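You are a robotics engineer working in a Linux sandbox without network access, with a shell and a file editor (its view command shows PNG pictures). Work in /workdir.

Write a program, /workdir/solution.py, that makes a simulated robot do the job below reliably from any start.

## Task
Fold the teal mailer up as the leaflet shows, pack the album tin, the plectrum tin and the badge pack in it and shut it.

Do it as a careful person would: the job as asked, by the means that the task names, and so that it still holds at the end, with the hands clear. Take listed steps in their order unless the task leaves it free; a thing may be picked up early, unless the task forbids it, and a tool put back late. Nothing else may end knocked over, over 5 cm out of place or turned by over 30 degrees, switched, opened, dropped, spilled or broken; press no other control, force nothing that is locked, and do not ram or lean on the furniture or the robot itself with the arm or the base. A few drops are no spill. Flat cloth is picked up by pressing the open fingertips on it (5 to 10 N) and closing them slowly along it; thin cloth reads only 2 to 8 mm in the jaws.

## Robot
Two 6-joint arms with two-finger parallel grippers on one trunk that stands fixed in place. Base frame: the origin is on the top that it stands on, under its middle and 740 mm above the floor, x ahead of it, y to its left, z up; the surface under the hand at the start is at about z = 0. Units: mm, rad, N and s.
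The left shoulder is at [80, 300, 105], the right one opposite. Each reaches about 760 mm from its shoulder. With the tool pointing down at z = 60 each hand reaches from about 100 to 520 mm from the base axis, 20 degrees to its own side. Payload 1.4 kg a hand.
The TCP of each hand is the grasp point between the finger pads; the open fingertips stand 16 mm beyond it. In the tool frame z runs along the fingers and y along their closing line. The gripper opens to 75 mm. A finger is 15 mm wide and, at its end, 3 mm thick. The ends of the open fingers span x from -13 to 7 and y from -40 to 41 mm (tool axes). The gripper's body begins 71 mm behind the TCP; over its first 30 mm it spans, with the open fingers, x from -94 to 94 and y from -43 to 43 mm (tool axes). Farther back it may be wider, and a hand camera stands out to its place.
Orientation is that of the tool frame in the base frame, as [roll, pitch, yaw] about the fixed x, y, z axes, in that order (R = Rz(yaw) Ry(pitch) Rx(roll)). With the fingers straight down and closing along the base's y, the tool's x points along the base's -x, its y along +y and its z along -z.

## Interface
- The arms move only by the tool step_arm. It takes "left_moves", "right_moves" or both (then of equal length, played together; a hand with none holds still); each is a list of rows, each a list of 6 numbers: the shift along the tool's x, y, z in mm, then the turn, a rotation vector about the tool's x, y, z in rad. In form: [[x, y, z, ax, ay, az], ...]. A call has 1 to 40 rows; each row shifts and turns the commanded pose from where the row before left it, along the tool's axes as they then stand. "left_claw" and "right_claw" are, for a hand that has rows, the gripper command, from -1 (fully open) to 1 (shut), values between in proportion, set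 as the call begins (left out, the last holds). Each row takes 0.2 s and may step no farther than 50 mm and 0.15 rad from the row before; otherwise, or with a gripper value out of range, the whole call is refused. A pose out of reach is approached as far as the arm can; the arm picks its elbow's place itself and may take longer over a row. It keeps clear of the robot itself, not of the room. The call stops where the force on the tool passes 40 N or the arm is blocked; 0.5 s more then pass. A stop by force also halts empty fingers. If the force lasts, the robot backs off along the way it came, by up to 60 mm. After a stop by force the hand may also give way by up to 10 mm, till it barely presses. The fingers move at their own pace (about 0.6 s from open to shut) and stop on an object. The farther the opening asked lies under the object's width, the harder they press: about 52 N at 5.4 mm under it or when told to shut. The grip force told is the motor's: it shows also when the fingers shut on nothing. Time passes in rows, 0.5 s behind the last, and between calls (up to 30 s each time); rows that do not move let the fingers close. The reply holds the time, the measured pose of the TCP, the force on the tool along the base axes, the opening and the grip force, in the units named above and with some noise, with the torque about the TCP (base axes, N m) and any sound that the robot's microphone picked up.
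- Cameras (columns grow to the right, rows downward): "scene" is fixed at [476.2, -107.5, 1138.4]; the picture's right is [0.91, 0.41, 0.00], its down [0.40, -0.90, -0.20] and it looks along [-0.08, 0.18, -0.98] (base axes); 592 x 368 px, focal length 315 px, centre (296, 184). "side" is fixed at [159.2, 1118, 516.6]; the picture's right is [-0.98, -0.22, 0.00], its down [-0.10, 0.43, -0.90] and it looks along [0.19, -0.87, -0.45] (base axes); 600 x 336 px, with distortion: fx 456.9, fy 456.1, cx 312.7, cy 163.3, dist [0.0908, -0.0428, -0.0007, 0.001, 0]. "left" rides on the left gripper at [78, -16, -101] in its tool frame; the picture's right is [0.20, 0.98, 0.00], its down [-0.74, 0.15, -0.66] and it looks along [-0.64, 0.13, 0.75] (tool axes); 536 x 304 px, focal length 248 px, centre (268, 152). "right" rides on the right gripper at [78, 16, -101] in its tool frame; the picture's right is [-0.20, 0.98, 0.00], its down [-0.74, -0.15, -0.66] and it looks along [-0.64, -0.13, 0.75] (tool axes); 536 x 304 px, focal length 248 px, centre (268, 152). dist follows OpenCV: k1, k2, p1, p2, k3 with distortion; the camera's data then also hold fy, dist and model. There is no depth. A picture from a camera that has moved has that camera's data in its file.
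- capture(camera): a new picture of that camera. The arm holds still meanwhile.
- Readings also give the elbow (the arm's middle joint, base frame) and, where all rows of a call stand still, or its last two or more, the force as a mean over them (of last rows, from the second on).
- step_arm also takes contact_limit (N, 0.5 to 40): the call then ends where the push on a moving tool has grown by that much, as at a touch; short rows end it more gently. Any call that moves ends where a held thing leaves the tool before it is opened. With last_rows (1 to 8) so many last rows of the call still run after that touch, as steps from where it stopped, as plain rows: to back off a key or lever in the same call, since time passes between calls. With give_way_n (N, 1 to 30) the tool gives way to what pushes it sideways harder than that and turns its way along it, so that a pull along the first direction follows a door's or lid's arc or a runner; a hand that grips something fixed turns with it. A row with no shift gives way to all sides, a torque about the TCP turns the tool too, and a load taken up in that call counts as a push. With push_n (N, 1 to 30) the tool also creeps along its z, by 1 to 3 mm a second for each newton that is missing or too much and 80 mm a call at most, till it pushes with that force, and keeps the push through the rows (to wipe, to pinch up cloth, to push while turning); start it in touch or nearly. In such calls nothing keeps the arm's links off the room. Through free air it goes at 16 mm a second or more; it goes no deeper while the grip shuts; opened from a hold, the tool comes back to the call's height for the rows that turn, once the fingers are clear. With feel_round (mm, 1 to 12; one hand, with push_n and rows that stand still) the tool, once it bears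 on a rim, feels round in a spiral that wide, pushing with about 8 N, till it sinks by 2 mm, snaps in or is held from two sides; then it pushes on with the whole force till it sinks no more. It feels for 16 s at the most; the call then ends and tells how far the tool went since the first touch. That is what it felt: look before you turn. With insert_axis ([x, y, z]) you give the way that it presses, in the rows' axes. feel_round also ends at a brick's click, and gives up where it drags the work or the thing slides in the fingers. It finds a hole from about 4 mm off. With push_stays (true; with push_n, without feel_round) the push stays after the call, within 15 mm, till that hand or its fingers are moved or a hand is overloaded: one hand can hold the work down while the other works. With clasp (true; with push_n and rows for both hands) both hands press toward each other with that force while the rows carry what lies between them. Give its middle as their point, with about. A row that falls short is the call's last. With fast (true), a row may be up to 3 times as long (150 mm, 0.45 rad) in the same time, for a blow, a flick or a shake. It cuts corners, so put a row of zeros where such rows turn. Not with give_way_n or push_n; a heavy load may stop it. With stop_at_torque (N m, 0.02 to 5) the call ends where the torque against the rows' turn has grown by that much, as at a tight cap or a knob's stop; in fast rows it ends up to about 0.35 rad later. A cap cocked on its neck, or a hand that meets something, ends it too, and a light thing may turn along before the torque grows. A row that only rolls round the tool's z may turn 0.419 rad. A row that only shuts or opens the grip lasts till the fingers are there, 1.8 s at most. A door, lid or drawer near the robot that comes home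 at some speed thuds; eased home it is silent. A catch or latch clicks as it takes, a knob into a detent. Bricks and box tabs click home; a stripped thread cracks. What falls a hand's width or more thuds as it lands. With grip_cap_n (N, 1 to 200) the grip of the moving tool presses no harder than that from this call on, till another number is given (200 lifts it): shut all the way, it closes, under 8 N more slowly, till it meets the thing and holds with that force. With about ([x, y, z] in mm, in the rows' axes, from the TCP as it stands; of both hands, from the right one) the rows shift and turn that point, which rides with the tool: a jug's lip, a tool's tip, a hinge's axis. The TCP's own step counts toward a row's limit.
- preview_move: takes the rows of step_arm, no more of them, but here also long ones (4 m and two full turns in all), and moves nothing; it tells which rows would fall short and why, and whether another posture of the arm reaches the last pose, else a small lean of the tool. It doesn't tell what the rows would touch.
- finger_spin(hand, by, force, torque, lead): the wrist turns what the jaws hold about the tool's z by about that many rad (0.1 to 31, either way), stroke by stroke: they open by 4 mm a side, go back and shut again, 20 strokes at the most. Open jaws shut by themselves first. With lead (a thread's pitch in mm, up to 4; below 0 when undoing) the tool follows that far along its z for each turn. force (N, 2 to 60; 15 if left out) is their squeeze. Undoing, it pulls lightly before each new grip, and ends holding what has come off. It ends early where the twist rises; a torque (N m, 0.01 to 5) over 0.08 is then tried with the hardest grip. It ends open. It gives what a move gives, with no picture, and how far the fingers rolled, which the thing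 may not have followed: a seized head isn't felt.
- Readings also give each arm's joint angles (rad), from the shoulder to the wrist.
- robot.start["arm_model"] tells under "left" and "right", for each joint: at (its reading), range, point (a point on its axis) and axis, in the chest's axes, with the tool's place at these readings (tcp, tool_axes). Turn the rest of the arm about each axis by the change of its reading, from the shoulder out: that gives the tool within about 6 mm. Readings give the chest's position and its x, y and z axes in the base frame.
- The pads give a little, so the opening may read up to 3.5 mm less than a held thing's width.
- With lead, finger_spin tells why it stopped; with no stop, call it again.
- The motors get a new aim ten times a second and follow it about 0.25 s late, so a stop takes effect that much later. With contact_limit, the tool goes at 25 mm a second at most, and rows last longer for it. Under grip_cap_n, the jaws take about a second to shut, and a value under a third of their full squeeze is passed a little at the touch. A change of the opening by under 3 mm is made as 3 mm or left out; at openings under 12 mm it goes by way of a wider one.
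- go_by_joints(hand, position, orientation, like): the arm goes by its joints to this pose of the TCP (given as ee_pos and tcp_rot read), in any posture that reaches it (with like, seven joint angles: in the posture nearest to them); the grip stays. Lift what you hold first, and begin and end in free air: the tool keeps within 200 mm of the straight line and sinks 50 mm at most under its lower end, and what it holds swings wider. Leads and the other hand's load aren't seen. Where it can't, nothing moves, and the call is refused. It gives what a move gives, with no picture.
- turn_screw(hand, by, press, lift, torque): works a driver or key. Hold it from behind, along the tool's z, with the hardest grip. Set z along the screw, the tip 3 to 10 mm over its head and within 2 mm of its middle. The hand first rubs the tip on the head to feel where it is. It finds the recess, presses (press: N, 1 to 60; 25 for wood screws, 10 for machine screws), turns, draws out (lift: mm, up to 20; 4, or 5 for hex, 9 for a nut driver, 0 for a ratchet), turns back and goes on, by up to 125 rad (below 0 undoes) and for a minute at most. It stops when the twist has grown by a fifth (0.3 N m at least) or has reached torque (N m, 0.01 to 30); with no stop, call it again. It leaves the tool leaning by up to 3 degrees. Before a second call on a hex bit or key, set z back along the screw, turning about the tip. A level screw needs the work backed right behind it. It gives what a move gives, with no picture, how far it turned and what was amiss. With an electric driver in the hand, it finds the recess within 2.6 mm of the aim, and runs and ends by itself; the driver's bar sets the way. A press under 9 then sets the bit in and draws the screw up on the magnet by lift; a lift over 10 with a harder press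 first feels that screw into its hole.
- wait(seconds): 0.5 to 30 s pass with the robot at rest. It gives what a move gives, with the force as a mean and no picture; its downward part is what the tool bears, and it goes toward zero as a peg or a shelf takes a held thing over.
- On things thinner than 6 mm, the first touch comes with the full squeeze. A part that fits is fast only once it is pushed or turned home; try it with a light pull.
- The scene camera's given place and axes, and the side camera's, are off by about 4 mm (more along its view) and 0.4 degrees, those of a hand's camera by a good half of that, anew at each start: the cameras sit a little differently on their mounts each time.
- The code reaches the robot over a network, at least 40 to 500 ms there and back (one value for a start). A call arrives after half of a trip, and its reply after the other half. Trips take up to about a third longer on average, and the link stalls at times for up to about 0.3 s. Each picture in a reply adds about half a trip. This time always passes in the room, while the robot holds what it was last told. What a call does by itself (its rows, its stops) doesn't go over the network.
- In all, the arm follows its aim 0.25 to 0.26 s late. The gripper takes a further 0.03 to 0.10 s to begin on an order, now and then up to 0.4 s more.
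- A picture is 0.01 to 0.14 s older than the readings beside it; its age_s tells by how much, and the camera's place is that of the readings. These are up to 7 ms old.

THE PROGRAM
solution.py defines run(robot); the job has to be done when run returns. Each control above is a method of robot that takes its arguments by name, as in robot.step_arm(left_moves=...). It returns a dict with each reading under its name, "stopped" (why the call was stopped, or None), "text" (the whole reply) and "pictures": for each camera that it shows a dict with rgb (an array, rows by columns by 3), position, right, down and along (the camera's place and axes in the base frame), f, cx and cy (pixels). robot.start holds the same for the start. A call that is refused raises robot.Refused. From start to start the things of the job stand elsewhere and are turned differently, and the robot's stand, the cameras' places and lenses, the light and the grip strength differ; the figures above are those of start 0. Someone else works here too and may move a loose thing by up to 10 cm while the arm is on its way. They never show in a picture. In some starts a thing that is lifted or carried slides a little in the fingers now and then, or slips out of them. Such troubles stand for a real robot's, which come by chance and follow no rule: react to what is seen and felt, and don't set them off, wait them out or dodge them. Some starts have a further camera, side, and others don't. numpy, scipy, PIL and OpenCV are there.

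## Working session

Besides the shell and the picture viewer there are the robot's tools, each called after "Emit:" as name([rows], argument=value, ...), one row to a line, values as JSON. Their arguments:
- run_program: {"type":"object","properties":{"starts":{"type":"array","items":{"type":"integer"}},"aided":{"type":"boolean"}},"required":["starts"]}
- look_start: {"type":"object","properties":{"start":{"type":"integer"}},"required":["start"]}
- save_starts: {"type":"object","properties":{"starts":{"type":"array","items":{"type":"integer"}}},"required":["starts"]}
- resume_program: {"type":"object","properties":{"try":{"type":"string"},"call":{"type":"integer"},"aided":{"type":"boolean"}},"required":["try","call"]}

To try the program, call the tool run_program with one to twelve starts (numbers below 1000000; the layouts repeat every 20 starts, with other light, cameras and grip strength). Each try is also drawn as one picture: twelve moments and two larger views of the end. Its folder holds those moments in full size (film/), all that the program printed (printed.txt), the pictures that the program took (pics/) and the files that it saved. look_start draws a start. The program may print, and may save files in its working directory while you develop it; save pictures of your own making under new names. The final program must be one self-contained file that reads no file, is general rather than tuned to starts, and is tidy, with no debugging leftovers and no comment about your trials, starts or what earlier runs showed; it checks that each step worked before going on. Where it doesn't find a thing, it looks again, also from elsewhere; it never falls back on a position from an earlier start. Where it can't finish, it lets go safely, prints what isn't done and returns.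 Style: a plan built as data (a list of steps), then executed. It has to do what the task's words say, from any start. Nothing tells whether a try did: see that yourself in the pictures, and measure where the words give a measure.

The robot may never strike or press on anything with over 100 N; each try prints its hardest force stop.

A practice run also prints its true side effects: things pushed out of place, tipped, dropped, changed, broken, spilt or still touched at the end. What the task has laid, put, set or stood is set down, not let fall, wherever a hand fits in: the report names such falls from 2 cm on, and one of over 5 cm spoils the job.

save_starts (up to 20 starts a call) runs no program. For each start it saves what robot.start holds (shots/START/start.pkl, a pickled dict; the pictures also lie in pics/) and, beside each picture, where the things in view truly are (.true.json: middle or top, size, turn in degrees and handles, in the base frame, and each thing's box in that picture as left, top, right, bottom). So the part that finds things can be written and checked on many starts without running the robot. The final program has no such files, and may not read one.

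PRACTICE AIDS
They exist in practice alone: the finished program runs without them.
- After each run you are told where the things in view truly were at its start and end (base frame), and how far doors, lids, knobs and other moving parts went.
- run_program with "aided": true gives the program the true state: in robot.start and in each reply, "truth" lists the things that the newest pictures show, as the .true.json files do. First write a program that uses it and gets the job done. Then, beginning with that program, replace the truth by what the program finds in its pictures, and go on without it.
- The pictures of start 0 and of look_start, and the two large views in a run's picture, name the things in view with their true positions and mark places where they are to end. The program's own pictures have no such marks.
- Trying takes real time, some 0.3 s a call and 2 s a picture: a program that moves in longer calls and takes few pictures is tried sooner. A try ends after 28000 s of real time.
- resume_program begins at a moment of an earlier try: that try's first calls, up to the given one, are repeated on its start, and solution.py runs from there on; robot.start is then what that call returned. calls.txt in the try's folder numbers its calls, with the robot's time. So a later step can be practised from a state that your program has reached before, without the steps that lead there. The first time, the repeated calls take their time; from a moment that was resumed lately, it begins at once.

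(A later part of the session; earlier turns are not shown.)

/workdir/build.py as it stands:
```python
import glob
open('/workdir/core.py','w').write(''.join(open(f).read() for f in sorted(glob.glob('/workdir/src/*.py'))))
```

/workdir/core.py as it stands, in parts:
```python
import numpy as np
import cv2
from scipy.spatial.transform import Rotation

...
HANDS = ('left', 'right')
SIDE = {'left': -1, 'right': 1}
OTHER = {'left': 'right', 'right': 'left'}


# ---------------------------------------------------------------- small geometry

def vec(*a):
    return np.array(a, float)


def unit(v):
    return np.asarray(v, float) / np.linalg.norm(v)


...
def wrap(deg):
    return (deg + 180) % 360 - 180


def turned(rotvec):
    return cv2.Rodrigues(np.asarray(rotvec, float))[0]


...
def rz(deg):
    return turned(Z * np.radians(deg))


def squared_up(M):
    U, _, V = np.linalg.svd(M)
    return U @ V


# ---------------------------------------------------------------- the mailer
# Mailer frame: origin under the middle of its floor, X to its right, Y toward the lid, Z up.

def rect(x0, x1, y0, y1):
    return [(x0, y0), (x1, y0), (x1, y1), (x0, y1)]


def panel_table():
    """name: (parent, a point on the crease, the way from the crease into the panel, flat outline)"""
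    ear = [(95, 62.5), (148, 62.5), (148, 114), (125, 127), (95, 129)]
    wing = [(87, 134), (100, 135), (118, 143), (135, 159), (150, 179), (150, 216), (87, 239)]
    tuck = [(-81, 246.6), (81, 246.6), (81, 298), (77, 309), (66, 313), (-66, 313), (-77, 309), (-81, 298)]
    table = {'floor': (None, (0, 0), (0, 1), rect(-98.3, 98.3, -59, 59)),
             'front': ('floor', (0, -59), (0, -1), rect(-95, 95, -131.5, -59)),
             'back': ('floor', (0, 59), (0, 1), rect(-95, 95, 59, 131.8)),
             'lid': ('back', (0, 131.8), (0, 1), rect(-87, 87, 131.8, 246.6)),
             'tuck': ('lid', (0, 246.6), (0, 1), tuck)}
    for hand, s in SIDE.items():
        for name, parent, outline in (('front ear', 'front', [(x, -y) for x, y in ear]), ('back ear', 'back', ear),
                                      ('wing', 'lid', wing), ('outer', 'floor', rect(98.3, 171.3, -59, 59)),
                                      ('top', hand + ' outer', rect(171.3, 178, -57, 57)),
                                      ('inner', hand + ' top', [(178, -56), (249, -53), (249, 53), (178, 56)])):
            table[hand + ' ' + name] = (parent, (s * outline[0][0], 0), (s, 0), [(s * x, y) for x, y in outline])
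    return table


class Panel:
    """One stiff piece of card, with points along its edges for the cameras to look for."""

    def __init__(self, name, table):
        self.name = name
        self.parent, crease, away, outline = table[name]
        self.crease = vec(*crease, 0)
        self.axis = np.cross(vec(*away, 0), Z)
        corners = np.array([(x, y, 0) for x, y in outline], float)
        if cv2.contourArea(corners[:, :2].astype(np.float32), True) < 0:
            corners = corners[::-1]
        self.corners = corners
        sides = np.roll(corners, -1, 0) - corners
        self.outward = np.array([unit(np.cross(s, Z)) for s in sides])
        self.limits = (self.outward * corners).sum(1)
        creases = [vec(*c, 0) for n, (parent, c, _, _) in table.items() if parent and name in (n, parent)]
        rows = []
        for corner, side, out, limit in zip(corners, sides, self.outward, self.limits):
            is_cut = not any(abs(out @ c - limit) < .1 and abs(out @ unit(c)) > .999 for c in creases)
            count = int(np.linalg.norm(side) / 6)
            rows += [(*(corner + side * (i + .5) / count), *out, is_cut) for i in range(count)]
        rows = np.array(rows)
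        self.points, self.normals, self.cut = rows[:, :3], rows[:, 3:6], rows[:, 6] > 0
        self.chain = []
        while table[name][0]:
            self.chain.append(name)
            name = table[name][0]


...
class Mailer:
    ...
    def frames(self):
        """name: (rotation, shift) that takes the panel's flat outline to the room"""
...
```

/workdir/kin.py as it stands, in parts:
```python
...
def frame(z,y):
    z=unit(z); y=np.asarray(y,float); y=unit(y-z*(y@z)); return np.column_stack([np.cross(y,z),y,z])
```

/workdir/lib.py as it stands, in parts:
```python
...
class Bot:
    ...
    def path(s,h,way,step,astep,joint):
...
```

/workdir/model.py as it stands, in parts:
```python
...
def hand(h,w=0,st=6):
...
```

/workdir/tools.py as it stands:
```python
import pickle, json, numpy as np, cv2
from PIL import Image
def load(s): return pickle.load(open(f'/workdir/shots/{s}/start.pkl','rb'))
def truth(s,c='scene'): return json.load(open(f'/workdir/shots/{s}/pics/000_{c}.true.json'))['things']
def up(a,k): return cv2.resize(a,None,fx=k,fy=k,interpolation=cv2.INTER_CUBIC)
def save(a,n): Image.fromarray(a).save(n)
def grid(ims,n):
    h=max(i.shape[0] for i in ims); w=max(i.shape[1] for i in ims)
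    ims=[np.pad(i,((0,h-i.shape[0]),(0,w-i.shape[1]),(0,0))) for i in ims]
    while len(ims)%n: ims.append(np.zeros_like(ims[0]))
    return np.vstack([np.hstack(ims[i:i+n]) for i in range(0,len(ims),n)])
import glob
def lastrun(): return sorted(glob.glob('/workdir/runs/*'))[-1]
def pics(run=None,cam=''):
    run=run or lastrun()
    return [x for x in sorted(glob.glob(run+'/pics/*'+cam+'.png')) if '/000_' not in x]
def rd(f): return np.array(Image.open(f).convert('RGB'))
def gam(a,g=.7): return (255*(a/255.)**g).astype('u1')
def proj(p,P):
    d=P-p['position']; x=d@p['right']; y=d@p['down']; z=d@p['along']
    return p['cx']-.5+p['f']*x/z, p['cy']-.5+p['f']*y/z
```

```bash
cd /workdir
python - <<'E'
s=open('src/a_geom.py').read()
s=s.replace('''import numpy as np
import cv2
from scipy''','''"""Folds the teal mailer up as its leaflet shows, packs the three things in it and shuts it.

The cameras fit a model of the mailer, a tree of stiff panels, to the edges that they see; the same
fit finds out by how much the arms' readings are off. All handling is laid out in the mailer's own
frame. PLAN, at the end, lists the steps. Each step looks at what it did and is tried again if need be.
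Lengths are in mm, forces in N and angles in degrees, but those of joints in rad.
"""
import copy
from collections import namedtuple

import cv2
import numpy as np
from scipy.linalg import block_diag
from scipy''')
s=s.replace('''OTHER = {'left': 'right', 'right': 'left'}
''','''OTHER = {'left': 'right', 'right': 'left'}


class Trouble(Exception):
    """Something did not go as it should."""
''')
s=s.replace('''def squared_up(M):
    U, _, V = np.linalg.svd(M)
    return U @ V
''','''def squared_up(M):
    U, _, V = np.linalg.svd(M)
    return U @ V


def apart(a, b):
    return np.linalg.norm(np.subtract(a, b), axis=-1)


def rect(x0, x1, y0, y1):
    return [(x0, y0), (x1, y0), (x1, y1), (x0, y1)]


class Slab:
    """A convex outline in its own plane z = 0, given a thickness."""

    def __init__(self, outline, thickness):
        corners = np.array([(x, y, 0) for x, y in outline], float)
        if cv2.contourArea(corners[:, :2].astype(np.float32), True) < 0:
            corners = corners[::-1]
        self.corners = corners
        self.sides = np.roll(corners, -1, 0) - corners
        self.outward = np.array([unit(np.cross(side, Z)) for side in self.sides])
        self.limits = (self.outward * corners).sum(1)
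        padded = np.arange(10) % len(corners)
        self.face_normals = np.vstack([Z, -Z, self.outward[padded]])
        self.face_limits = np.r_[thickness / 2, thickness / 2, self.limits[padded]]


class Solids:
    """Slabs placed in the room, each given as (slab, rotation, shift)."""

    def __init__(self, placed):
        self.normals = np.array([slab.face_normals @ R.T for slab, R, _ in placed])
        self.limits = np.array([slab.face_limits + slab.face_normals @ R.T @ t for slab, R, t in placed])

    def along_normals(self, vectors):
        return (vectors @ self.normals.reshape(-1, 3).T).reshape(len(vectors), *self.limits.shape)

    def distance(self, points):
        beyond = self.along_normals(points) - self.limits
        return np.hypot(np.maximum(beyond[..., :2].max(2), 0), np.maximum(beyond[..., 2:].max(2), 0)).min(1)

    def first_hit(self, eye, rays):
        """How far along each ray the nearest slab begins."""
        rate = self.along_normals(rays) + 1e-12
        reach = (self.limits - self.normals @ eye) / rate
        enter, leave = np.where(rate < 0, reach, 0).max(2), np.where(rate > 0, reach, np.inf).min(2)
        return np.where(enter < leave, enter, np.inf).min(1)
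''')
s=s.replace('''def rect(x0, x1, y0, y1):
    return [(x0, y0), (x1, y0), (x1, y1), (x0, y1)]


def panel_table''','''CARD = 3


def panel_table''')
s=s.replace("wing = [(87, 134), (100, 135), (118, 143), (135, 159), (150, 179), (150, 216), (87, 239)]","wing = [(87, 135), (100, 136), (117, 144), (134, 160), (150, 181), (150, 216), (87, 239)]")
s=s.replace("(81, 298), (77, 309), (66, 313), (-66, 313), (-77, 309), (-81, 298)]","(81, 298), (76, 308), (66, 313), (-66, 313), (-76, 308), (-81, 298)]")
i=s.index('class Panel:')
s=s[:i]+'''class Panel(Slab):
    """One stiff piece of card, with points along its edges for the cameras to look for."""

    def __init__(self, name, table):
        self.parent, crease, away, outline = table[name]
        super().__init__(outline, CARD)
        self.crease, self.away = vec(*crease, 0), vec(*away, 0)
        self.axis = np.cross(self.away, Z)
        self.length = ((self.corners - self.crease) @ self.away).max()
        creases = [vec(*c, 0) for n, (parent, c, _, _) in table.items() if parent and name in (n, parent)]
        rows = []
        for corner, side, out, limit in zip(self.corners, self.sides, self.outward, self.limits):
            is_cut = not any(abs(out @ c - limit) < .1 and abs(out @ unit(c)) > .999 for c in creases)
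            count = int(np.linalg.norm(side) / 6)
            rows += [(*(corner + side * (i + .5) / count), *out, is_cut) for i in range(count)]
        rows = np.array(rows)
        self.points, self.normals, self.cut = rows[:, :3], rows[:, 3:6], rows[:, 6] > 0
        self.hangs_on = []
        while table[name][0]:
            self.hangs_on.append(name)
            name = table[name][0]


PANELS = {name: Panel(name, panel_table()) for name in panel_table()}
CREASES = list(PANELS)[1:]
SWUNG = np.array([[name in panel.hangs_on for name in CREASES] for panel in PANELS.values()])


class Mailer:
    """Where the mailer lies and the angle of each crease; frames take each flat panel to its place."""

    def __init__(self, place, axes, angles):
        self.place, self.axes, self.angles = place, axes, angles
        self.frames = {'floor': (axes, place + axes @ Z * CARD / 2)}
        for name in CREASES:
            panel = PANELS[name]
            R, t = self.frames[panel.parent]
            fold = turned(panel.axis * np.radians(angles[name]))
            self.frames[name] = (R @ fold, t + R @ (panel.crease - fold @ panel.crease))
        self.slabs = [(PANELS[name], R, t) for name, (R, t) in self.frames.items()]

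    @property
    def yaw(self):
        return np.degrees(np.arctan2(self.axes[1, 0], self.axes[0, 0]))

    def folded(self, angles):
        return Mailer(self.place, self.axes, self.angles | angles)

    def moved(self, shift, turn=0):
        return Mailer(self.place + shift, rz(turn) @ self.axes, self.angles)
'''
open('src/a_geom.py','w').write(s)
E
cat > src/b_arm.py <<'E'


# ---------------------------------------------------------------- arm kinematics

JOINTS = [0, 1, 3, 4, 5, 6]
STIFFNESS = vec(80, 80, 80, 10, 10, 10)                   # N m / rad
FRICTION = np.radians([.2, .63, .48, .46, .46, .36])      # by so much a joint stops short of its aim
BACKLASH = np.radians([.16, .02, 0, .04, .06, .05])       # and by so much more than it reads
LEVERS = vec(400, 400, 300, 200, 200, 100)                # about how far a rad of each joint moves the hand
TIP = vec(0, 0, 16)
OPEN = 75


def hand_balls(hand, opening):
    """Balls (x, y, z, radius) in the tool frame that stand for the fingers, the palm and the camera."""
    balls = []
    for height, flare, radius in ((3, 5, 3.5), (11, 10, 4.5), (20, 16, 5.5), (31, 23, 7), (44, 31, 9), (60, 44, 12)):
        for x in np.linspace(9 - radius, -flare, 2 + height // 18):
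            balls += [(x, s * (opening / 2 + radius - 2), 16 - height, radius) for s in (-1, 1)]
    balls += [(x, y, -74, 19) for x in (-78, -53, -28, -4) for y in (-29, 0, 29)]
    balls += [(-42, 0, z, 34) for z in (-110, -145, -180)] + [(-76, 0, -100, 22)]
    return np.array(balls + [(x, 16 * SIDE[hand] * x / 84, -112, r) for x, r in ((10, 14), (40, 12), (84, 23))])


class Arm:
    def __init__(self, model, chest):
        self.zero = np.array(model['at'])[JOINTS]
        self.range = np.array(model['range'])[JOINTS]
        self.points = np.array(model['point'])[JOINTS] + chest
        self.axes = np.array([unit(model['axis'][i]) for i in JOINTS])
        self.tcp = np.array(model['tcp']) + chest
        self.tool = squared_up(np.array(model['tool_axes']).T)
        self.base = self.points[0] * (1, 1, 0)

    def off_by(self, errors):
        """The same arm with its six joints' zeros, its base's place and its base's axes off."""
        arm, turn = copy.copy(self), turned(errors[9:12])
        arm.zero, arm.axes, arm.tool = self.zero - errors[:6], self.axes @ turn.T, turn @ self.tool
        arm.points, arm.tcp = ((p - self.base) @ turn.T + self.base + errors[6:9] for p in (self.points, self.tcp))
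        return arm

    def chain(self, q):
        """The tool's place and axes, and each joint's point and axis."""
        R, t, points, axes = np.eye(3), np.zeros(3), [], []
        for point, axis, change in zip(self.points, self.axes, q - self.zero):
            points.append(R @ point + t)
            axes.append(R @ axis)
            step = turned(axis * change)
            t, R = t + R @ (point - step @ point), R @ step
        return R @ self.tcp + t, R @ self.tool, np.array(points), np.array(axes)

    def pose(self, q):
        return self.chain(q)[:2]

    def jacobian(self, q, point):
        _, _, points, axes = self.chain(q)
        return np.vstack([np.cross(axes, point - points).T, axes.T])

    def solve(self, place, R, q, rounds=40):
        """Joint angles for a pose, sought from q on, and by how many mm they miss it."""
        low, high = self.range[:, 0] + .02, self.range[:, 1] - .02
        for _ in range(rounds):
            p0, R0, points, axes = self.chain(q)
            error = np.concatenate([place - p0, 200 * cv2.Rodrigues(R @ R0.T)[0][:, 0]])
            if np.abs(error).max() < .1:
                break
            J = np.vstack([np.cross(axes, p0 - points).T, 200 * axes.T])
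            step = J.T @ np.linalg.solve(J @ J.T + 25 * np.eye(6), error)
            q = np.clip(q + step * min(1, .5 / np.abs(step).max()), low, high)
        return q, np.linalg.norm(error)

    def posture(self, place, R):
        """Joint angles for a pose, in the usual posture."""
        bearing = np.arctan2(*(place - self.base)[1::-1])
        camera = np.radians(wrap(np.degrees(np.arctan2(R[1, 0], R[0, 0]) - bearing) + 180))
        tries = []
        for roll in (np.clip(camera, -1.5, 1.5), -np.clip(camera, -1.5, 1.5), 0):
            tries.append(self.solve(place, R, np.r_[-bearing, self.zero[1:5], roll], 25))
            if tries[-1][1] < .5:
                break
        return min(tries, key=lambda found: found[1])

    def margin(self, q):
        return min((q - self.range[:, 0]).min(), (self.range[:, 1] - q).min())

    def balls(self, q, hand):
        """The hand's balls in the room, followed by twelve along the links."""
        p, R, joints, _ = self.chain(q)
        spine = np.array([a + (b - a) * f for a, b in (joints[1:3], joints[2:4]) for f in (0, .2, .4, .6, .8)])
        centres = np.vstack([p + hand[:, :3] @ R.T, spine, joints[3:5]])
        return centres, np.concatenate([hand[:, 3], np.full(12, 44.)])
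E
cat > src/c_view.py <<'E'


# ---------------------------------------------------------------- pictures

TEAL = .13


class Camera:
    """Where a camera is believed to be, and the balls of the robot that may be in its way."""

    def __init__(self, name, picture):
        self.name, self.f = name, picture['f']
        self.centre, self.size = vec(picture['cx'], picture['cy']) - .5, np.array(picture['rgb'].shape[1::-1])
        self.told = (np.array(picture['position'], float),
                     squared_up(np.array([picture['right'], picture['down'], picture['along']]).T))
        self.place, self.axes = self.told
        self.joints = self.balls = None

    def project(self, points):
        local = (points - self.place) @ self.axes
        depth = np.maximum(local[..., 2], 1)
        return self.centre + self.f * local[..., :2] / depth[..., None], local[..., 2]

    def rays(self, pixels):
        pixels = (np.asarray(pixels, float) - self.centre) / self.f
        return np.concatenate([pixels, np.ones_like(pixels[..., :1])], -1) @ self.axes.T

    def on_plane(self, pixels, height):
        rays = self.rays(pixels)
        return self.place + rays * (height - self.place[2]) / np.minimum(rays[..., 2:], -1e-3)

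    def hidden(self, points):
        """Whether the robot may stand between the camera and each point."""
        centres, radii = self.balls
        ways, centres = points - self.place, centres - self.place
        far, spread = np.linalg.norm(ways, axis=1, keepdims=True), np.linalg.norm(centres, axis=1)
        radii = radii + 2.5 + .008 * spread
        centres, radii, spread = (a[spread > radii + 12] for a in (centres, radii, spread))
        along = ways / far @ centres.T
        return ((along > np.sqrt(spread ** 2 - radii ** 2)) & (along < far)).any(1)

    def outline(self, points):
        """The picture of a convex solid, cut off just before the camera."""
        depth = self.project(points)[1] - 15
        front, behind = np.nonzero(depth > 0)[0], np.nonzero(depth <= 0)[0]
        cuts = [points[a] + (points[b] - points[a]) * depth[a] / (depth[a] - depth[b]) for a in front for b in behind]
        if len(front):
            return cv2.convexHull(self.project(np.array([*points[front], *cuts]))[0].astype(np.float32))[:, 0]

    def silhouette(self, solids, border=0):
        mask = np.zeros(self.size[::-1] + 2 * border, np.uint8)
        for hull in map(self.outline, solids):
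            if hull is not None:
                cv2.fillConvexPoly(mask, ((hull + border) * 8).round().astype(np.int32), 1, shift=3)
        return mask


class View(Camera):
    """A picture, with how teal each pixel is."""

    def __init__(self, name, picture):
        super().__init__(name, picture)
        self.rgb = np.ascontiguousarray(picture['rgb'])
        if picture.get('dist') is not None:
            (cx, cy), f = self.centre, self.f
            lens = np.array([[f, 0, cx], [0, picture.get('fy', f), cy], [0, 0, 1]])
            plain = np.array([[f, 0, cx], [0, f, cy], [0, 0, 1]])
            self.rgb = cv2.undistort(self.rgb, lens, np.array(picture['dist']), None, plain)
        red, green, blue = cv2.split(cv2.GaussianBlur(self.rgb.astype(np.float32), (0, 0), .6))
        self.excess = green - red - np.maximum(blue - 1.15 * green, 0) * 1.5
        self.teal = self.excess / (green + red + 12)
        self.covered = None

    def evidence(self, mask):
        """+1 in the mask, 0 where the robot may hide what is sought, -1 elsewhere."""
        if self.covered is None:
            columns, rows = (np.arange(2.5, n, 6) for n in self.size)
            points = self.place + 2000 * self.rays(np.stack(np.meshgrid(columns, rows), -1).reshape(-1, 2))
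            coarse = self.hidden(points).reshape(len(rows), -1).astype(np.uint8)
            self.covered = cv2.resize(cv2.dilate(coarse, np.ones((2, 2))), tuple(self.size)) > 0
        return np.where(mask, 1, np.where(self.covered, 0, -1)).astype(np.float32)

    def card(self, mailer, border=0):
        return self.silhouette([slab.corners @ R.T + t for slab, R, t in mailer.slabs], border)

    def best_shift(self, mailer, reach):
        """The shift in pixels that lays the mailer's silhouette best on the teal, and its score."""
        card = self.card(mailer, reach).astype(np.float32)
        template = 2 * card - cv2.dilate(card, np.ones((9, 9)))
        _, best, _, where = cv2.minMaxLoc(cv2.matchTemplate(template, self.evidence(self.teal > TEAL), cv2.TM_CCORR))
        return reach - vec(*where), best

    def sample(self, image, pixels):
        pixels = pixels.astype(np.float32)
        return cv2.remap(image, pixels[..., 0], pixels[..., 1], cv2.INTER_LINEAR, borderMode=cv2.BORDER_REPLICATE)


class Edges:
    """The points where a camera should see teal end: against the room, or at the brown cut of the card."""

    def __init__(self, camera, mailer, crease=None):
        self.camera, self.mailer = camera, mailer
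        rows = []
        for index, (panel, R, t) in enumerate(mailer.slabs):
            if crease is None or crease in panel.hangs_on:
                face, count = R[:, 2] * np.sign((camera.place - t) @ R[:, 2]), len(panel.points)
                rows.append(np.c_[panel.points @ R.T + t + face * CARD / 2, panel.normals @ R.T,
                                  np.tile(face, (count, 1)), panel.cut, np.full(count, index)])
        rows = np.vstack(rows)
        pixels, depth = camera.project(rows[:, :3])
        keep = (depth > 40) & (pixels > 4).all(1) & (pixels < camera.size - 5).all(1)
        keep[keep] = ~camera.hidden(rows[keep, :3])
        rows, pixels, depth = rows[keep], pixels[keep], depth[keep]
        points, outward, face = rows[:, :3], rows[:, 3:6], rows[:, 6:9]
        along = camera.project(points + np.cross(outward, face))[0] - pixels
        along /= np.linalg.norm(along, axis=1, keepdims=True) + 1e-9
        across = along[:, ::-1] * (1, -1)
        inward = ((camera.project(points - 25 * outward)[0] - pixels) * across).sum(1)
        across *= -np.sign(inward)[:, None]
        strip = np.maximum(((camera.project(points - CARD * face)[0] - pixels) * across).sum(1), 0)
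        solids = Solids(mailer.slabs)

        def card_at(step):
            return solids.first_hit(camera.place, camera.rays(pixels + np.reshape(step, (-1, 1)) * across))
        seen = (card_at(-.3) > depth - 4) & (np.abs(card_at(-2.5) - depth) < 30) & (np.abs(inward) > 3)
        bare = np.isinf(card_at(strip + 1.5)) & np.isinf(card_at(strip + 4))
        keep = seen & (bare | (rows[:, 9] > 0) & (strip > 1.5))
        self.points, self.panel, self.depth = points[keep], rows[keep, 10].astype(int), depth[keep]
        self.pixels, self.across, self.along = pixels[keep], across[keep], along[keep]
        self.noise = 2 * np.hypot(.6, .5 * camera.f / self.depth)

    def offsets(self, reach):
        """How many pixels farther out the nearest true edge lies at each point; inf where there is none."""
        if not len(self.pixels):
            return np.zeros(0)
        view, steps = self.camera, np.arange(-reach - 3, reach + 3.1, .5)
        line = self.pixels[:, None] + steps[:, None] * self.across[:, None]
        excess, teal = (np.mean([view.sample(image, line + k * self.along[:, None]) for k in (-1.5, 0, 1.5)], 0)
                        for image in (view.excess, view.teal))
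        fall = np.zeros_like(excess)
        fall[:, 2:-2] = excess[:, :-4] - excess[:, 4:]
        before, here, after = fall[:, 5:-7], fall[:, 6:-6], fall[:, 7:-5]
        inside = np.maximum(teal[:, :-12], teal[:, 2:-10])
        outside = np.minimum(teal[:, 8:-4], teal[:, 10:-2])
        is_edge = (here >= before) & (here > after) & (here > 4) & (inside > TEAL) & (outside < .5 * inside)
        is_edge &= here > .25 * excess[:, 2:-10]
        offsets = steps[6:-6] + .25 * (before - after) / np.minimum(before - 2 * here + after, -1e-6)
        offsets = np.where(is_edge, offsets, np.inf)
        return offsets[np.arange(len(offsets)), np.abs(offsets).argmin(1)]

    def gradients(self):
        """How the offsets shrink with the mailer's shift, turn and creases, and with the camera's shift and turn."""
        camera = self.camera
        local = np.c_[self.across, -(self.across * (self.pixels - camera.centre)).sum(1) / camera.f]
        pull = local @ camera.axes.T * (camera.f / self.depth)[:, None]
        moment = np.cross(self.points, pull)
        hinges = [(R @ panel.axis, R @ panel.crease + t) for panel, R, t in self.mailer.slabs[1:]]
        axes, points = np.array(hinges).transpose(1, 0, 2)
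        creases = np.radians(moment @ axes.T - pull @ np.cross(axes, points).T) * SWUNG[self.panel]
        own = np.c_[pull, np.radians(moment - np.cross(self.mailer.place, pull)), creases]
        return own, -np.c_[pull, moment - np.cross(camera.place, pull)]


# ---------------------------------------------------------------- the things to pack

THICK = 16
Kind = namedtuple('Kind', 'length width hue spread saturation')
KINDS = {'album tin': Kind(95, 56, 0, 14, .5), 'plectrum tin': Kind(75, 48, 44, 14, .58),
         'badge pack': Kind(70, 45, 214, 16, .36)}
TABLE = (vec(-40, -620), vec(740, 450))


class Item:
    def __init__(self, name, centre, yaw):
        self.name, self.kind, self.centre, self.yaw = name, KINDS[name], vec(*centre), yaw

    def slab(self):
        length, width = self.kind.length / 2, self.kind.width / 2
        return Slab(rect(-length, length, -width, width), THICK), rz(self.yaw), self.centre

    def corners(self):
        signs = np.array([(x, y, z) for x in (-.5, .5) for y in (-.5, .5) for z in (-.5, .5)])
        return signs * (self.kind.length, self.kind.width, THICK) @ rz(self.yaw).T + self.centre


def spot(view, name, rests_at=0):
    """The thing as this view shows it, lying flat at that height, or None."""
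    kind = KINDS[name]
    hue, saturation, value = cv2.split(cv2.cvtColor(cv2.blur(view.rgb, (2, 2), anchor=(0, 0)).astype(np.float32) / 255,
                                                    cv2.COLOR_RGB2HSV))
    mask = (np.abs(wrap(hue - kind.hue)) < kind.spread) & (saturation > kind.saturation) & (value > .1)
    mask = cv2.morphologyEx(mask.astype(np.uint8), cv2.MORPH_CLOSE, np.ones((5, 5)))
    found = []
    for blob in cv2.findContours(mask, cv2.RETR_EXTERNAL, cv2.CHAIN_APPROX_SIMPLE)[0]:
        hull = cv2.convexHull(blob)[:, 0]
        flat = view.on_plane(hull + .5, rests_at + THICK * .7)[:, :2].astype(np.float32)
        middle, (along, across), yaw = cv2.minAreaRect(flat)
        if .4 < along * across / (kind.length * kind.width) < 2.2 and ((TABLE[0] < middle) & (middle < TABLE[1])).all():
            shape = cv2.fillConvexPoly(np.zeros_like(mask), hull, 1)
            found += [fit_item(view, shape, name, vec(*middle, yaw + turn), rests_at) for turn in (0, 90)]
    overlap, item = max(found, key=lambda pair: pair[0], default=(0, None))
    return item if overlap > .72 else None


def fit_item(view, shape, name, guess, rests_at):
    """Lays the thing's silhouette on a coloured shape, and tells what share of the two is common."""
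    evidence = view.evidence(shape > 0)

    def item(pose):
        return Item(name, (*pose[:2], rests_at + THICK / 2), pose[2])

    def picture(pose):
        hull = view.outline(item(pose).corners()) - .5
        hull += (hull.mean(0) - hull) * .5 / np.abs(hull - hull.mean(0)).max(0)
        return evidence[cv2.fillConvexPoly(np.zeros_like(shape), (hull * 8).round().astype(np.int32), 1, shift=3) > 0]
    pose, score = guess, picture(guess).sum()
    for step in (6, 6, 4, 3, 2, 2, 1, 1):
        for change in np.vstack([np.eye(3), -np.eye(3)]) * step:
            trial = picture(pose + change).sum()
            if trial > score:
                pose, score = pose + change, trial
    under = picture(pose)
    return (under > 0).sum() / (shape.sum() + (under < 0).sum() + .3 * (under == 0).sum()), item(pose)
E
cat > src/d_belief.py <<'E'


# ---------------------------------------------------------------- what is known

class Belief:
    """The mailer's pose and creases, and how far the scene camera and the arms are off, as one Gaussian.

    An arm's errors are those of its joints' zeros, its base's place and axes, and its camera's place and axes."""
    POSE, FOLDS = np.arange(6), 6 + np.arange(len(CREASES))
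    PARTS = {'scene': 22 + np.arange(6), 'left': 28 + np.arange(18), 'right': 46 + np.arange(18)}
    ARM = np.r_[np.radians([1.5] * 3 + [2] * 3), 5, 3, 2, np.radians([.5, .8, .1]), 1.6, 1.6, 1.8, np.radians([.25] * 3)]
    SPREAD = np.r_[10, 10, .5, .3, .3, 3, [1] * len(CREASES), 6, 6, 8, np.radians([.5] * 3), ARM, ARM]
    WOBBLE = {'scene': np.r_[[.5] * 3, np.radians([.03] * 3)], 'hand': np.r_[[1.] * 3, np.radians([.25] * 3)]}

    def __init__(self, arms):
        self.arms = arms
        self.mean, self.cov = np.zeros(len(self.SPREAD)), np.diag(self.SPREAD ** 2)
        self.mean[0] = 300
        self.support = {}

    def mailer(self, mean=None):
        mean = self.mean if mean is None else mean
        axes = turned(np.radians([mean[3], mean[4], 0])) @ rz(mean[5])
        return Mailer(mean[:3].copy(), axes, dict(zip(CREASES, mean[self.FOLDS])))

    def arm(self, hand):
        return self.arms[hand].off_by(self.mean[self.PARTS[hand]])

    def index(self, crease):
        return self.FOLDS[CREASES.index(crease)]

    def reset(self, index, value, spread):
        self.cov[index, :] = self.cov[:, index] = 0
        self.mean[index], self.cov[index, index] = value, np.square(spread)

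    def expect(self, angles, spread=5):
        for crease, angle in angles.items():
            self.reset(self.index(crease), angle, spread)

    def lay(self, place, yaw, spread):
        self.reset(self.POSE, vec(*place[:2], 0, 0, 0, yaw), vec(spread, spread, .5, .3, .3, spread / 3))

    def loosen(self, slip):
        """The mailer was handled: it may have slid that far, and its raised panels may have given a little."""
        grown = np.zeros(len(self.mean))
        grown[[0, 1, 5]] = slip, slip, slip / 3
        grown[self.FOLDS] = np.where(np.abs(self.mean[self.FOLDS]) > 3, 1 + slip / 3, .15)
        grown[22:] = .02 * self.SPREAD[22:]
        self.cov = self.cov + np.diag(grown ** 2)
        self.reset([2, 3, 4], 0, vec(.6, .4, .4))

    def aim(self, camera, mean, wobble=np.zeros(6)):
        """Puts the camera where the errors have it; returns how its shift and turn follow from them."""
        (place, axes), errors = camera.told, mean[self.PARTS[camera.name]]
        chain = np.zeros((6, len(self.mean)))
        if camera.name == 'scene':
            place, axes = place + errors[:3], turned(errors[3:]) @ axes
            chain[:, self.PARTS['scene']] = np.eye(6)
        else:
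            (read, true), arm = camera.joints, self.arms[camera.name].off_by(errors)
            (p0, R0), (p, R) = self.arms[camera.name].pose(read), arm.pose(true)
            place, axes = p + R @ ((place - p0) @ R0 + errors[12:15]), R @ turned(errors[15:]) @ R0.T @ axes
            base = np.eye(6)
            base[:3, 3:] = np.cross(np.eye(3), place - arm.base).T
            chain[:, self.PARTS[camera.name]] = np.hstack([arm.jacobian(true, place), base, block_diag(R, R)])
        camera.place, camera.axes = place + wobble[:3], turned(wobble[3:]) @ axes
        return chain

    def wobble(self, camera):
        return self.WOBBLE['scene' if camera.name == 'scene' else 'hand']

    def slopes(self, edges, chain):
        own, by_camera = edges.gradients()
        slopes = by_camera @ chain
        slopes[:, :own.shape[1]] += own
        return slopes, by_camera

    def gain(self, camera, wanted):
        """How much a picture from this camera would tell about the wanted entries."""
        chain = self.aim(camera, self.mean)
        edges = Edges(camera, self.mailer())
        J = np.hstack(self.slopes(edges, chain)) / edges.noise[:, None]
        after = np.linalg.inv(block_diag(np.linalg.inv(self.cov), np.diag(self.wobble(camera) ** -2.)) + J.T @ J)
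        part = np.ix_(wanted, wanted)
        return (np.linalg.slogdet(self.cov[part])[1] - np.linalg.slogdet(after[part])[1]) / 2

    def search(self, view, reach, turn):
        """Seeks the mailer's silhouette in the scene picture, that far from where it was."""
        self.aim(view, self.mean)
        mailer = self.mailer()
        for reach, turns in ((reach, np.arange(-turn, turn + 1, 6)), (40, np.arange(-6, 7, 2))):
            pixel, depth = view.project(mailer.place)
            fits = [(*view.best_shift(mailer.moved(0, t), int(reach * view.f / depth)), t) for t in turns]
            shift, _, turn = max(fits, key=lambda fit: fit[1])
            mailer = mailer.moved(view.on_plane(pixel + shift, 0) - mailer.place * (1, 1, 0), turn)
        self.lay(mailer.place, mailer.yaw, 8)

    def sweep(self, views, mailer, crease, low, high):
        """The angle of a crease that agrees best with the views."""
        lever = PANELS[crease].length * (3 if crease in ('back', 'lid') or 'outer' in crease else 1)
        angles = np.arange(low, high + 1, min(np.degrees(4.5 / lever), 4))
        scores = np.zeros(len(angles))
        for view in views:
            evidence = view.evidence(view.teal > TEAL)
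            area = (view.project(mailer.frames['floor'][1])[1] / view.f) ** 2 / 120
            for i, angle in enumerate(angles):
                trial = mailer.folded({crease: angle})
                offsets = Edges(view, trial, crease).offsets(4)
                scores[i] += area * np.vdot(view.card(trial), evidence) + (1.5 * np.exp(-offsets ** 2 / 12) - .5).sum()
        return angles[scores.argmax()]

    def fit(self, views, mean, wobbles, reaches):
        """Gauss-Newton rounds on the edges, each seeking them less far; returns the state and its covariance."""
        size = len(self.mean)
        prior = block_diag(np.linalg.inv(self.cov), *(np.diag(self.wobble(view) ** -2.) for view in views))
        state, centre = np.r_[mean, wobbles.ravel()], np.r_[self.mean, np.zeros(wobbles.size)]
        cov = np.linalg.inv(prior)
        for round_, reach in enumerate(reaches):
            mailer, rows = self.mailer(state), []
            for i, view in enumerate(views):
                own = slice(size + 6 * i, size + 6 * i + 6)
                chain = self.aim(view, state, state[own])
                edges = Edges(view, mailer)
                J = np.zeros((len(edges.noise), len(state)))
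                J[:, :size], J[:, own] = self.slopes(edges, chain)
                rows.append(np.c_[edges.offsets(reach if view.name != 'scene' else reach / 2 + 1), edges.noise, J])
            rows = np.vstack(rows)
            rows = rows[np.isfinite(rows[:, 0])]
            folds = rows[:, 2:][:, self.FOLDS]
            doubt = np.sqrt(((folds @ cov[np.ix_(self.FOLDS, self.FOLDS)]) * folds).sum(1))
            rows = rows[doubt < 2 * reach]
            offsets, noise, J, step = rows[:, 0], rows[:, 1], rows[:, 2:], np.zeros(len(state))
            for _ in range(4):
                weights = noise ** -2. / (1 + ((offsets - J @ step) / (.3 * reach + .3)) ** 2)
                information = prior + (J.T * weights) @ J
                step = np.linalg.solve(information, (J.T * weights) @ offsets + prior @ (centre - state))
            state, cov = state + step, np.linalg.inv(information)
        for i, view in enumerate(views):
            self.aim(view, state, state[size + 6 * i:size + 6 * i + 6])
        return state[:size], state[size:].reshape(-1, 6), cov[:size, :size]

    def absorb(self, views, watch):
        """Takes the views in; watch gives the range of each crease that may have changed. False if they don't fit."""
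        before = self.mean.copy(), self.cov.copy()
        wobbles = np.zeros((len(views), 6))
        for view, wobble in zip(views, wobbles):
            chain = self.aim(view, self.mean)
            if np.trace((chain @ self.cov @ chain.T)[3:, 3:]) > np.radians(1.2) ** 2:
                shift, _ = view.best_shift(self.mailer(), 40)
                wobble[3:] = view.axes @ vec(shift[1], -shift[0], 0) / view.f
        mean = self.mean
        if watch:
            self.expect({crease: self.mean[self.index(crease)] for crease in watch}, 60)
            mean, wobbles, _ = self.fit(views, mean, wobbles, (10, 6, 4))
            mean[self.FOLDS] = np.where(np.isin(CREASES, list(watch)), self.mean[self.FOLDS], mean[self.FOLDS])
            for crease in sorted(watch, key=CREASES.index):
                mean[self.index(crease)] = self.sweep(views, self.mailer(mean), crease, *watch[crease])
                self.expect({crease: mean[self.index(crease)]}, 4)
        self.mean, _, self.cov = self.fit(views, mean, wobbles, (6, 4, 3, 2) if watch else (14, 10, 6, 4, 3, 2))
        seen = [Edges(view, self.mailer()) for view in views]
        found = [np.abs(edges.offsets(3)) < 2.2 for edges in seen]
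        swung = SWUNG[np.concatenate([edges.panel for edges in seen])]
        self.support = {crease: (np.concatenate(found)[swung[:, i]].sum(), swung[:, i].sum())
                        for i, crease in enumerate(CREASES)}
        if any(hits.sum() < .55 * len(hits) - 8 for hits in found):
            self.mean, self.cov = before
            return False
        return True

    def sure_of(self, crease):
        found, sought = self.support[crease]
        return found >= max(7, .55 * sought) and self.cov[self.index(crease), self.index(crease)] < 2.5 ** 2
E
python build.py; cat > tmp/t1.py <<'E'
import sys,time; sys.path.insert(0,'/workdir')
from dbg import *
from tools import load,truth
def setup(cam,pic,L,arms):
    v=View(cam,pic); q={h:np.array(L[h+'_joint angles'])[JOINTS] for h in HANDS}
    b=[arms[h].balls(q[h],hand_balls(h,L[h+'_gripper_width'])) for h in HANDS]; v.balls=np.vstack([x[0] for x in b]),np.concatenate([x[1] for x in b])
    if cam!='scene': v.joints=(q[cam],q[cam])
    return v
if __name__=='__main__':
  for s in range(20):
    S=load(s); arms={h:Arm(S['arm_model'][h],vec(0,0,105)) for h in HANDS}; B=Belief(arms); t0=time.time()
    v=setup('scene',S['pictures']['scene'],S,arms); B.search(v,260,180); t1=time.time(); ok=B.absorb([v],{}); t2=time.time()
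    T={t['name']:t for t in truth(s)}; m=T['teal mailer']; out=''
    for n in KINDS:
        it=spot(v,n); t=T.get(n)
        out+=' | '+('%s %.0f'%((it.centre-t['centre'])[:2],wrap(2*(it.yaw-t['yaw']))/2) if it and t else f'{it is not None} {t is not None}')
    print(s,ok,B.mean[:2]-m['centre'][:2],'%.1f'%wrap(B.mean[5]-m['yaw']),'%.1f %.1f %.1f'%(t1-t0,t2-t1,time.time()-t2),out)
E
cat > dbg.py <<'E'
from core import *
import pickle
from tools import up,grid,save,gam
np.set_printoptions(precision=1,suppress=True,linewidth=170)
NAME={'front':'front wall','back':'back wall','lid':'lid','tuck':'tuck flap'}
SHORT={'front':'F','back':'B','lid':'L','tuck':'T'}
for h in HANDS:
    for a,b,c in (('front ear','front ear','FE'),('back ear','back ear','BE'),('wing','lid wing','Wg'),('outer','outer wall','O'),('top','wall top','W'),('inner','inner wall','I')): NAME[h+' '+a]=h+' '+b; SHORT[h+' '+a]=h[0]+c
def true_mailer(truth,old=None):
    T={t['name']:t for t in truth}; ang=dict(old.angles) if old else {k:0. for k in CREASES}
    ang.update({k:T['teal mailer '+v]['now'] for k,v in NAME.items() if 'teal mailer '+v in T})
    if 'teal mailer' not in T: return old.folded(ang) if old else None
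    m=T['teal mailer']; return Mailer(vec(*m['centre'][:2],m['centre'][2]-2),rz(m['yaw']),ang)
def overlay(v,m,k=2):
    E=Edges(v,m); off=E.offsets(6)
    im=up(gam(v.rgb),k).copy(); v.evidence(v.teal>0); edge=cv2.morphologyEx(v.covered.astype('u1'),cv2.MORPH_GRADIENT,np.ones((2,2)))
    im[cv2.resize(edge,None,fx=k,fy=k,interpolation=0)>0]=(80,80,255)
    for p,a,o in zip(E.pixels,E.across,off):
        q=lambda x:tuple((((x+.5)*k-.5)*4).round().astype(int))
        cv2.circle(im,q(p),3*k,(255,0,0) if abs(o)>2 else (255,255,0),-1,16,2)
        if np.isfinite(o) and abs(o)>2: cv2.line(im,q(p),q(p+a*o),(255,0,255),1,16,2)
    return im if v.name=='scene' else im[::-1,::-1].copy()
E
OMP_NUM_THREADS=1 python tmp/t1.py
```

```text
0 True [ 6.6 -0.9] 0.1 0.5 0.1 0.1  | [ 7.7 -1.8] -1 | [ 5.8 -5.2] -2 | False True
1 True [-0.5  4.2] 0.3 0.5 0.1 0.1  | [1.3 4.2] -0 | [1.1 1.2] -2 | [0.1 3.2] -1
2 True [1.7 8.9] 0.2 0.5 0.1 0.1  | [-0.2  8.3] -1 | [1.2 9.1] 2 | [3.9 5.9] -1
3 True [ 0.  -2.6] -0.4 0.5 0.1 0.1  | [ 4.6 -6.3] -0 | [  2.1 -10.1] -4 | [ 1.2 -5.2] 4
4 True [-9.5  2.9] 0.4 0.5 0.1 0.1  | [-8.   2.1] 2 | [-6.   5.1] -1 | [-6.8  3.3] -2
5 True [-4.  -2.2] 0.4 0.5 0.1 0.1  | [-4.3 -4.3] -1 | [-2.4 -2.8] 7 | [-1.4 -4.6] 5
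6 True [ 4.8 -5.7] -0.2 0.5 0.1 0.1  | [ 7.6 -8.5] -0 | [ 5.7 -6. ] -2 | [ 5.3 -6.1] 8
7 True [0.3 3.8] 0.2 0.5 0.1 0.0  | [3.2 4.3] 0 | [3.8 4.1] -2 | False True
8 True [-2.2  8.8] -0.1 0.6 0.1 0.1  | [-0.2  9. ] 1 | [-3.9 11.4] -1 | [1.  6.6] -0
9 True [-5.9 -3. ] 0.6 0.5 0.1 0.1  | [-4.5 -4.6] -2 | [-2.5 -5.2] 4 | [-6.4 -1.9] 6
10 True [-1.3 -3.4] -0.3 0.5 0.1 0.1  | False True | [-1.9 -8.2] 3 | [-0.3 -5. ] -1
11 True [-5.7 -5.2] 0.2 0.5 0.1 0.0  | [-4.7 -6.4] 7 | [-1.6 -9.4] 5 | False True
12 True [ 1.5 -4.2] -0.1 0.4 0.1 0.0  | [ 2.4 -5.9] 2 | [ 3.2 -8.3] 6 | False True
13 True [ 5.2 -3.8] -0.2 0.4 0.1 0.1  | [ 3.9 -5.7] 6 | [ 5.8 -6. ] -5 | False True
14 True [-1.7 -4.8] 0.6 0.5 0.1 0.0  | [ 0.1 -4.8] -2 | False True | [ 1.6 -2.5] -0
15 True [-4.8  9. ] 0.0 0.5 0.1 0.1  | [-6.   9.6] 0 | [-4.2  7.1] -1 | [-4.4  7.6] 2
16 True [4.3 5.6] 0.3 0.5 0.1 0.1  | [7.3 4.4] 1 | [8.  2.8] 0 | [5.7 6.6] 2
17 True [-7.7 -5.6] -0.2 0.5 0.1 0.1  | [-6.8 -5.8] 1 | [-7.9 -4.5] 1 | [-8.8 -4. ] 3
18 True [ 3.3 -5.9] -0.2 0.5 0.1 0.0  | [ 3.9 -7.3] -0 | [ 4.1 -6.9] 3 | False True
19 True [ 1.1 -5.5] -0.1 0.5 0.1 0.1  | [ 1. -8.] 1 | [ 1.1 -5.4] 0 | [ 4.3 -4.5] 2
```

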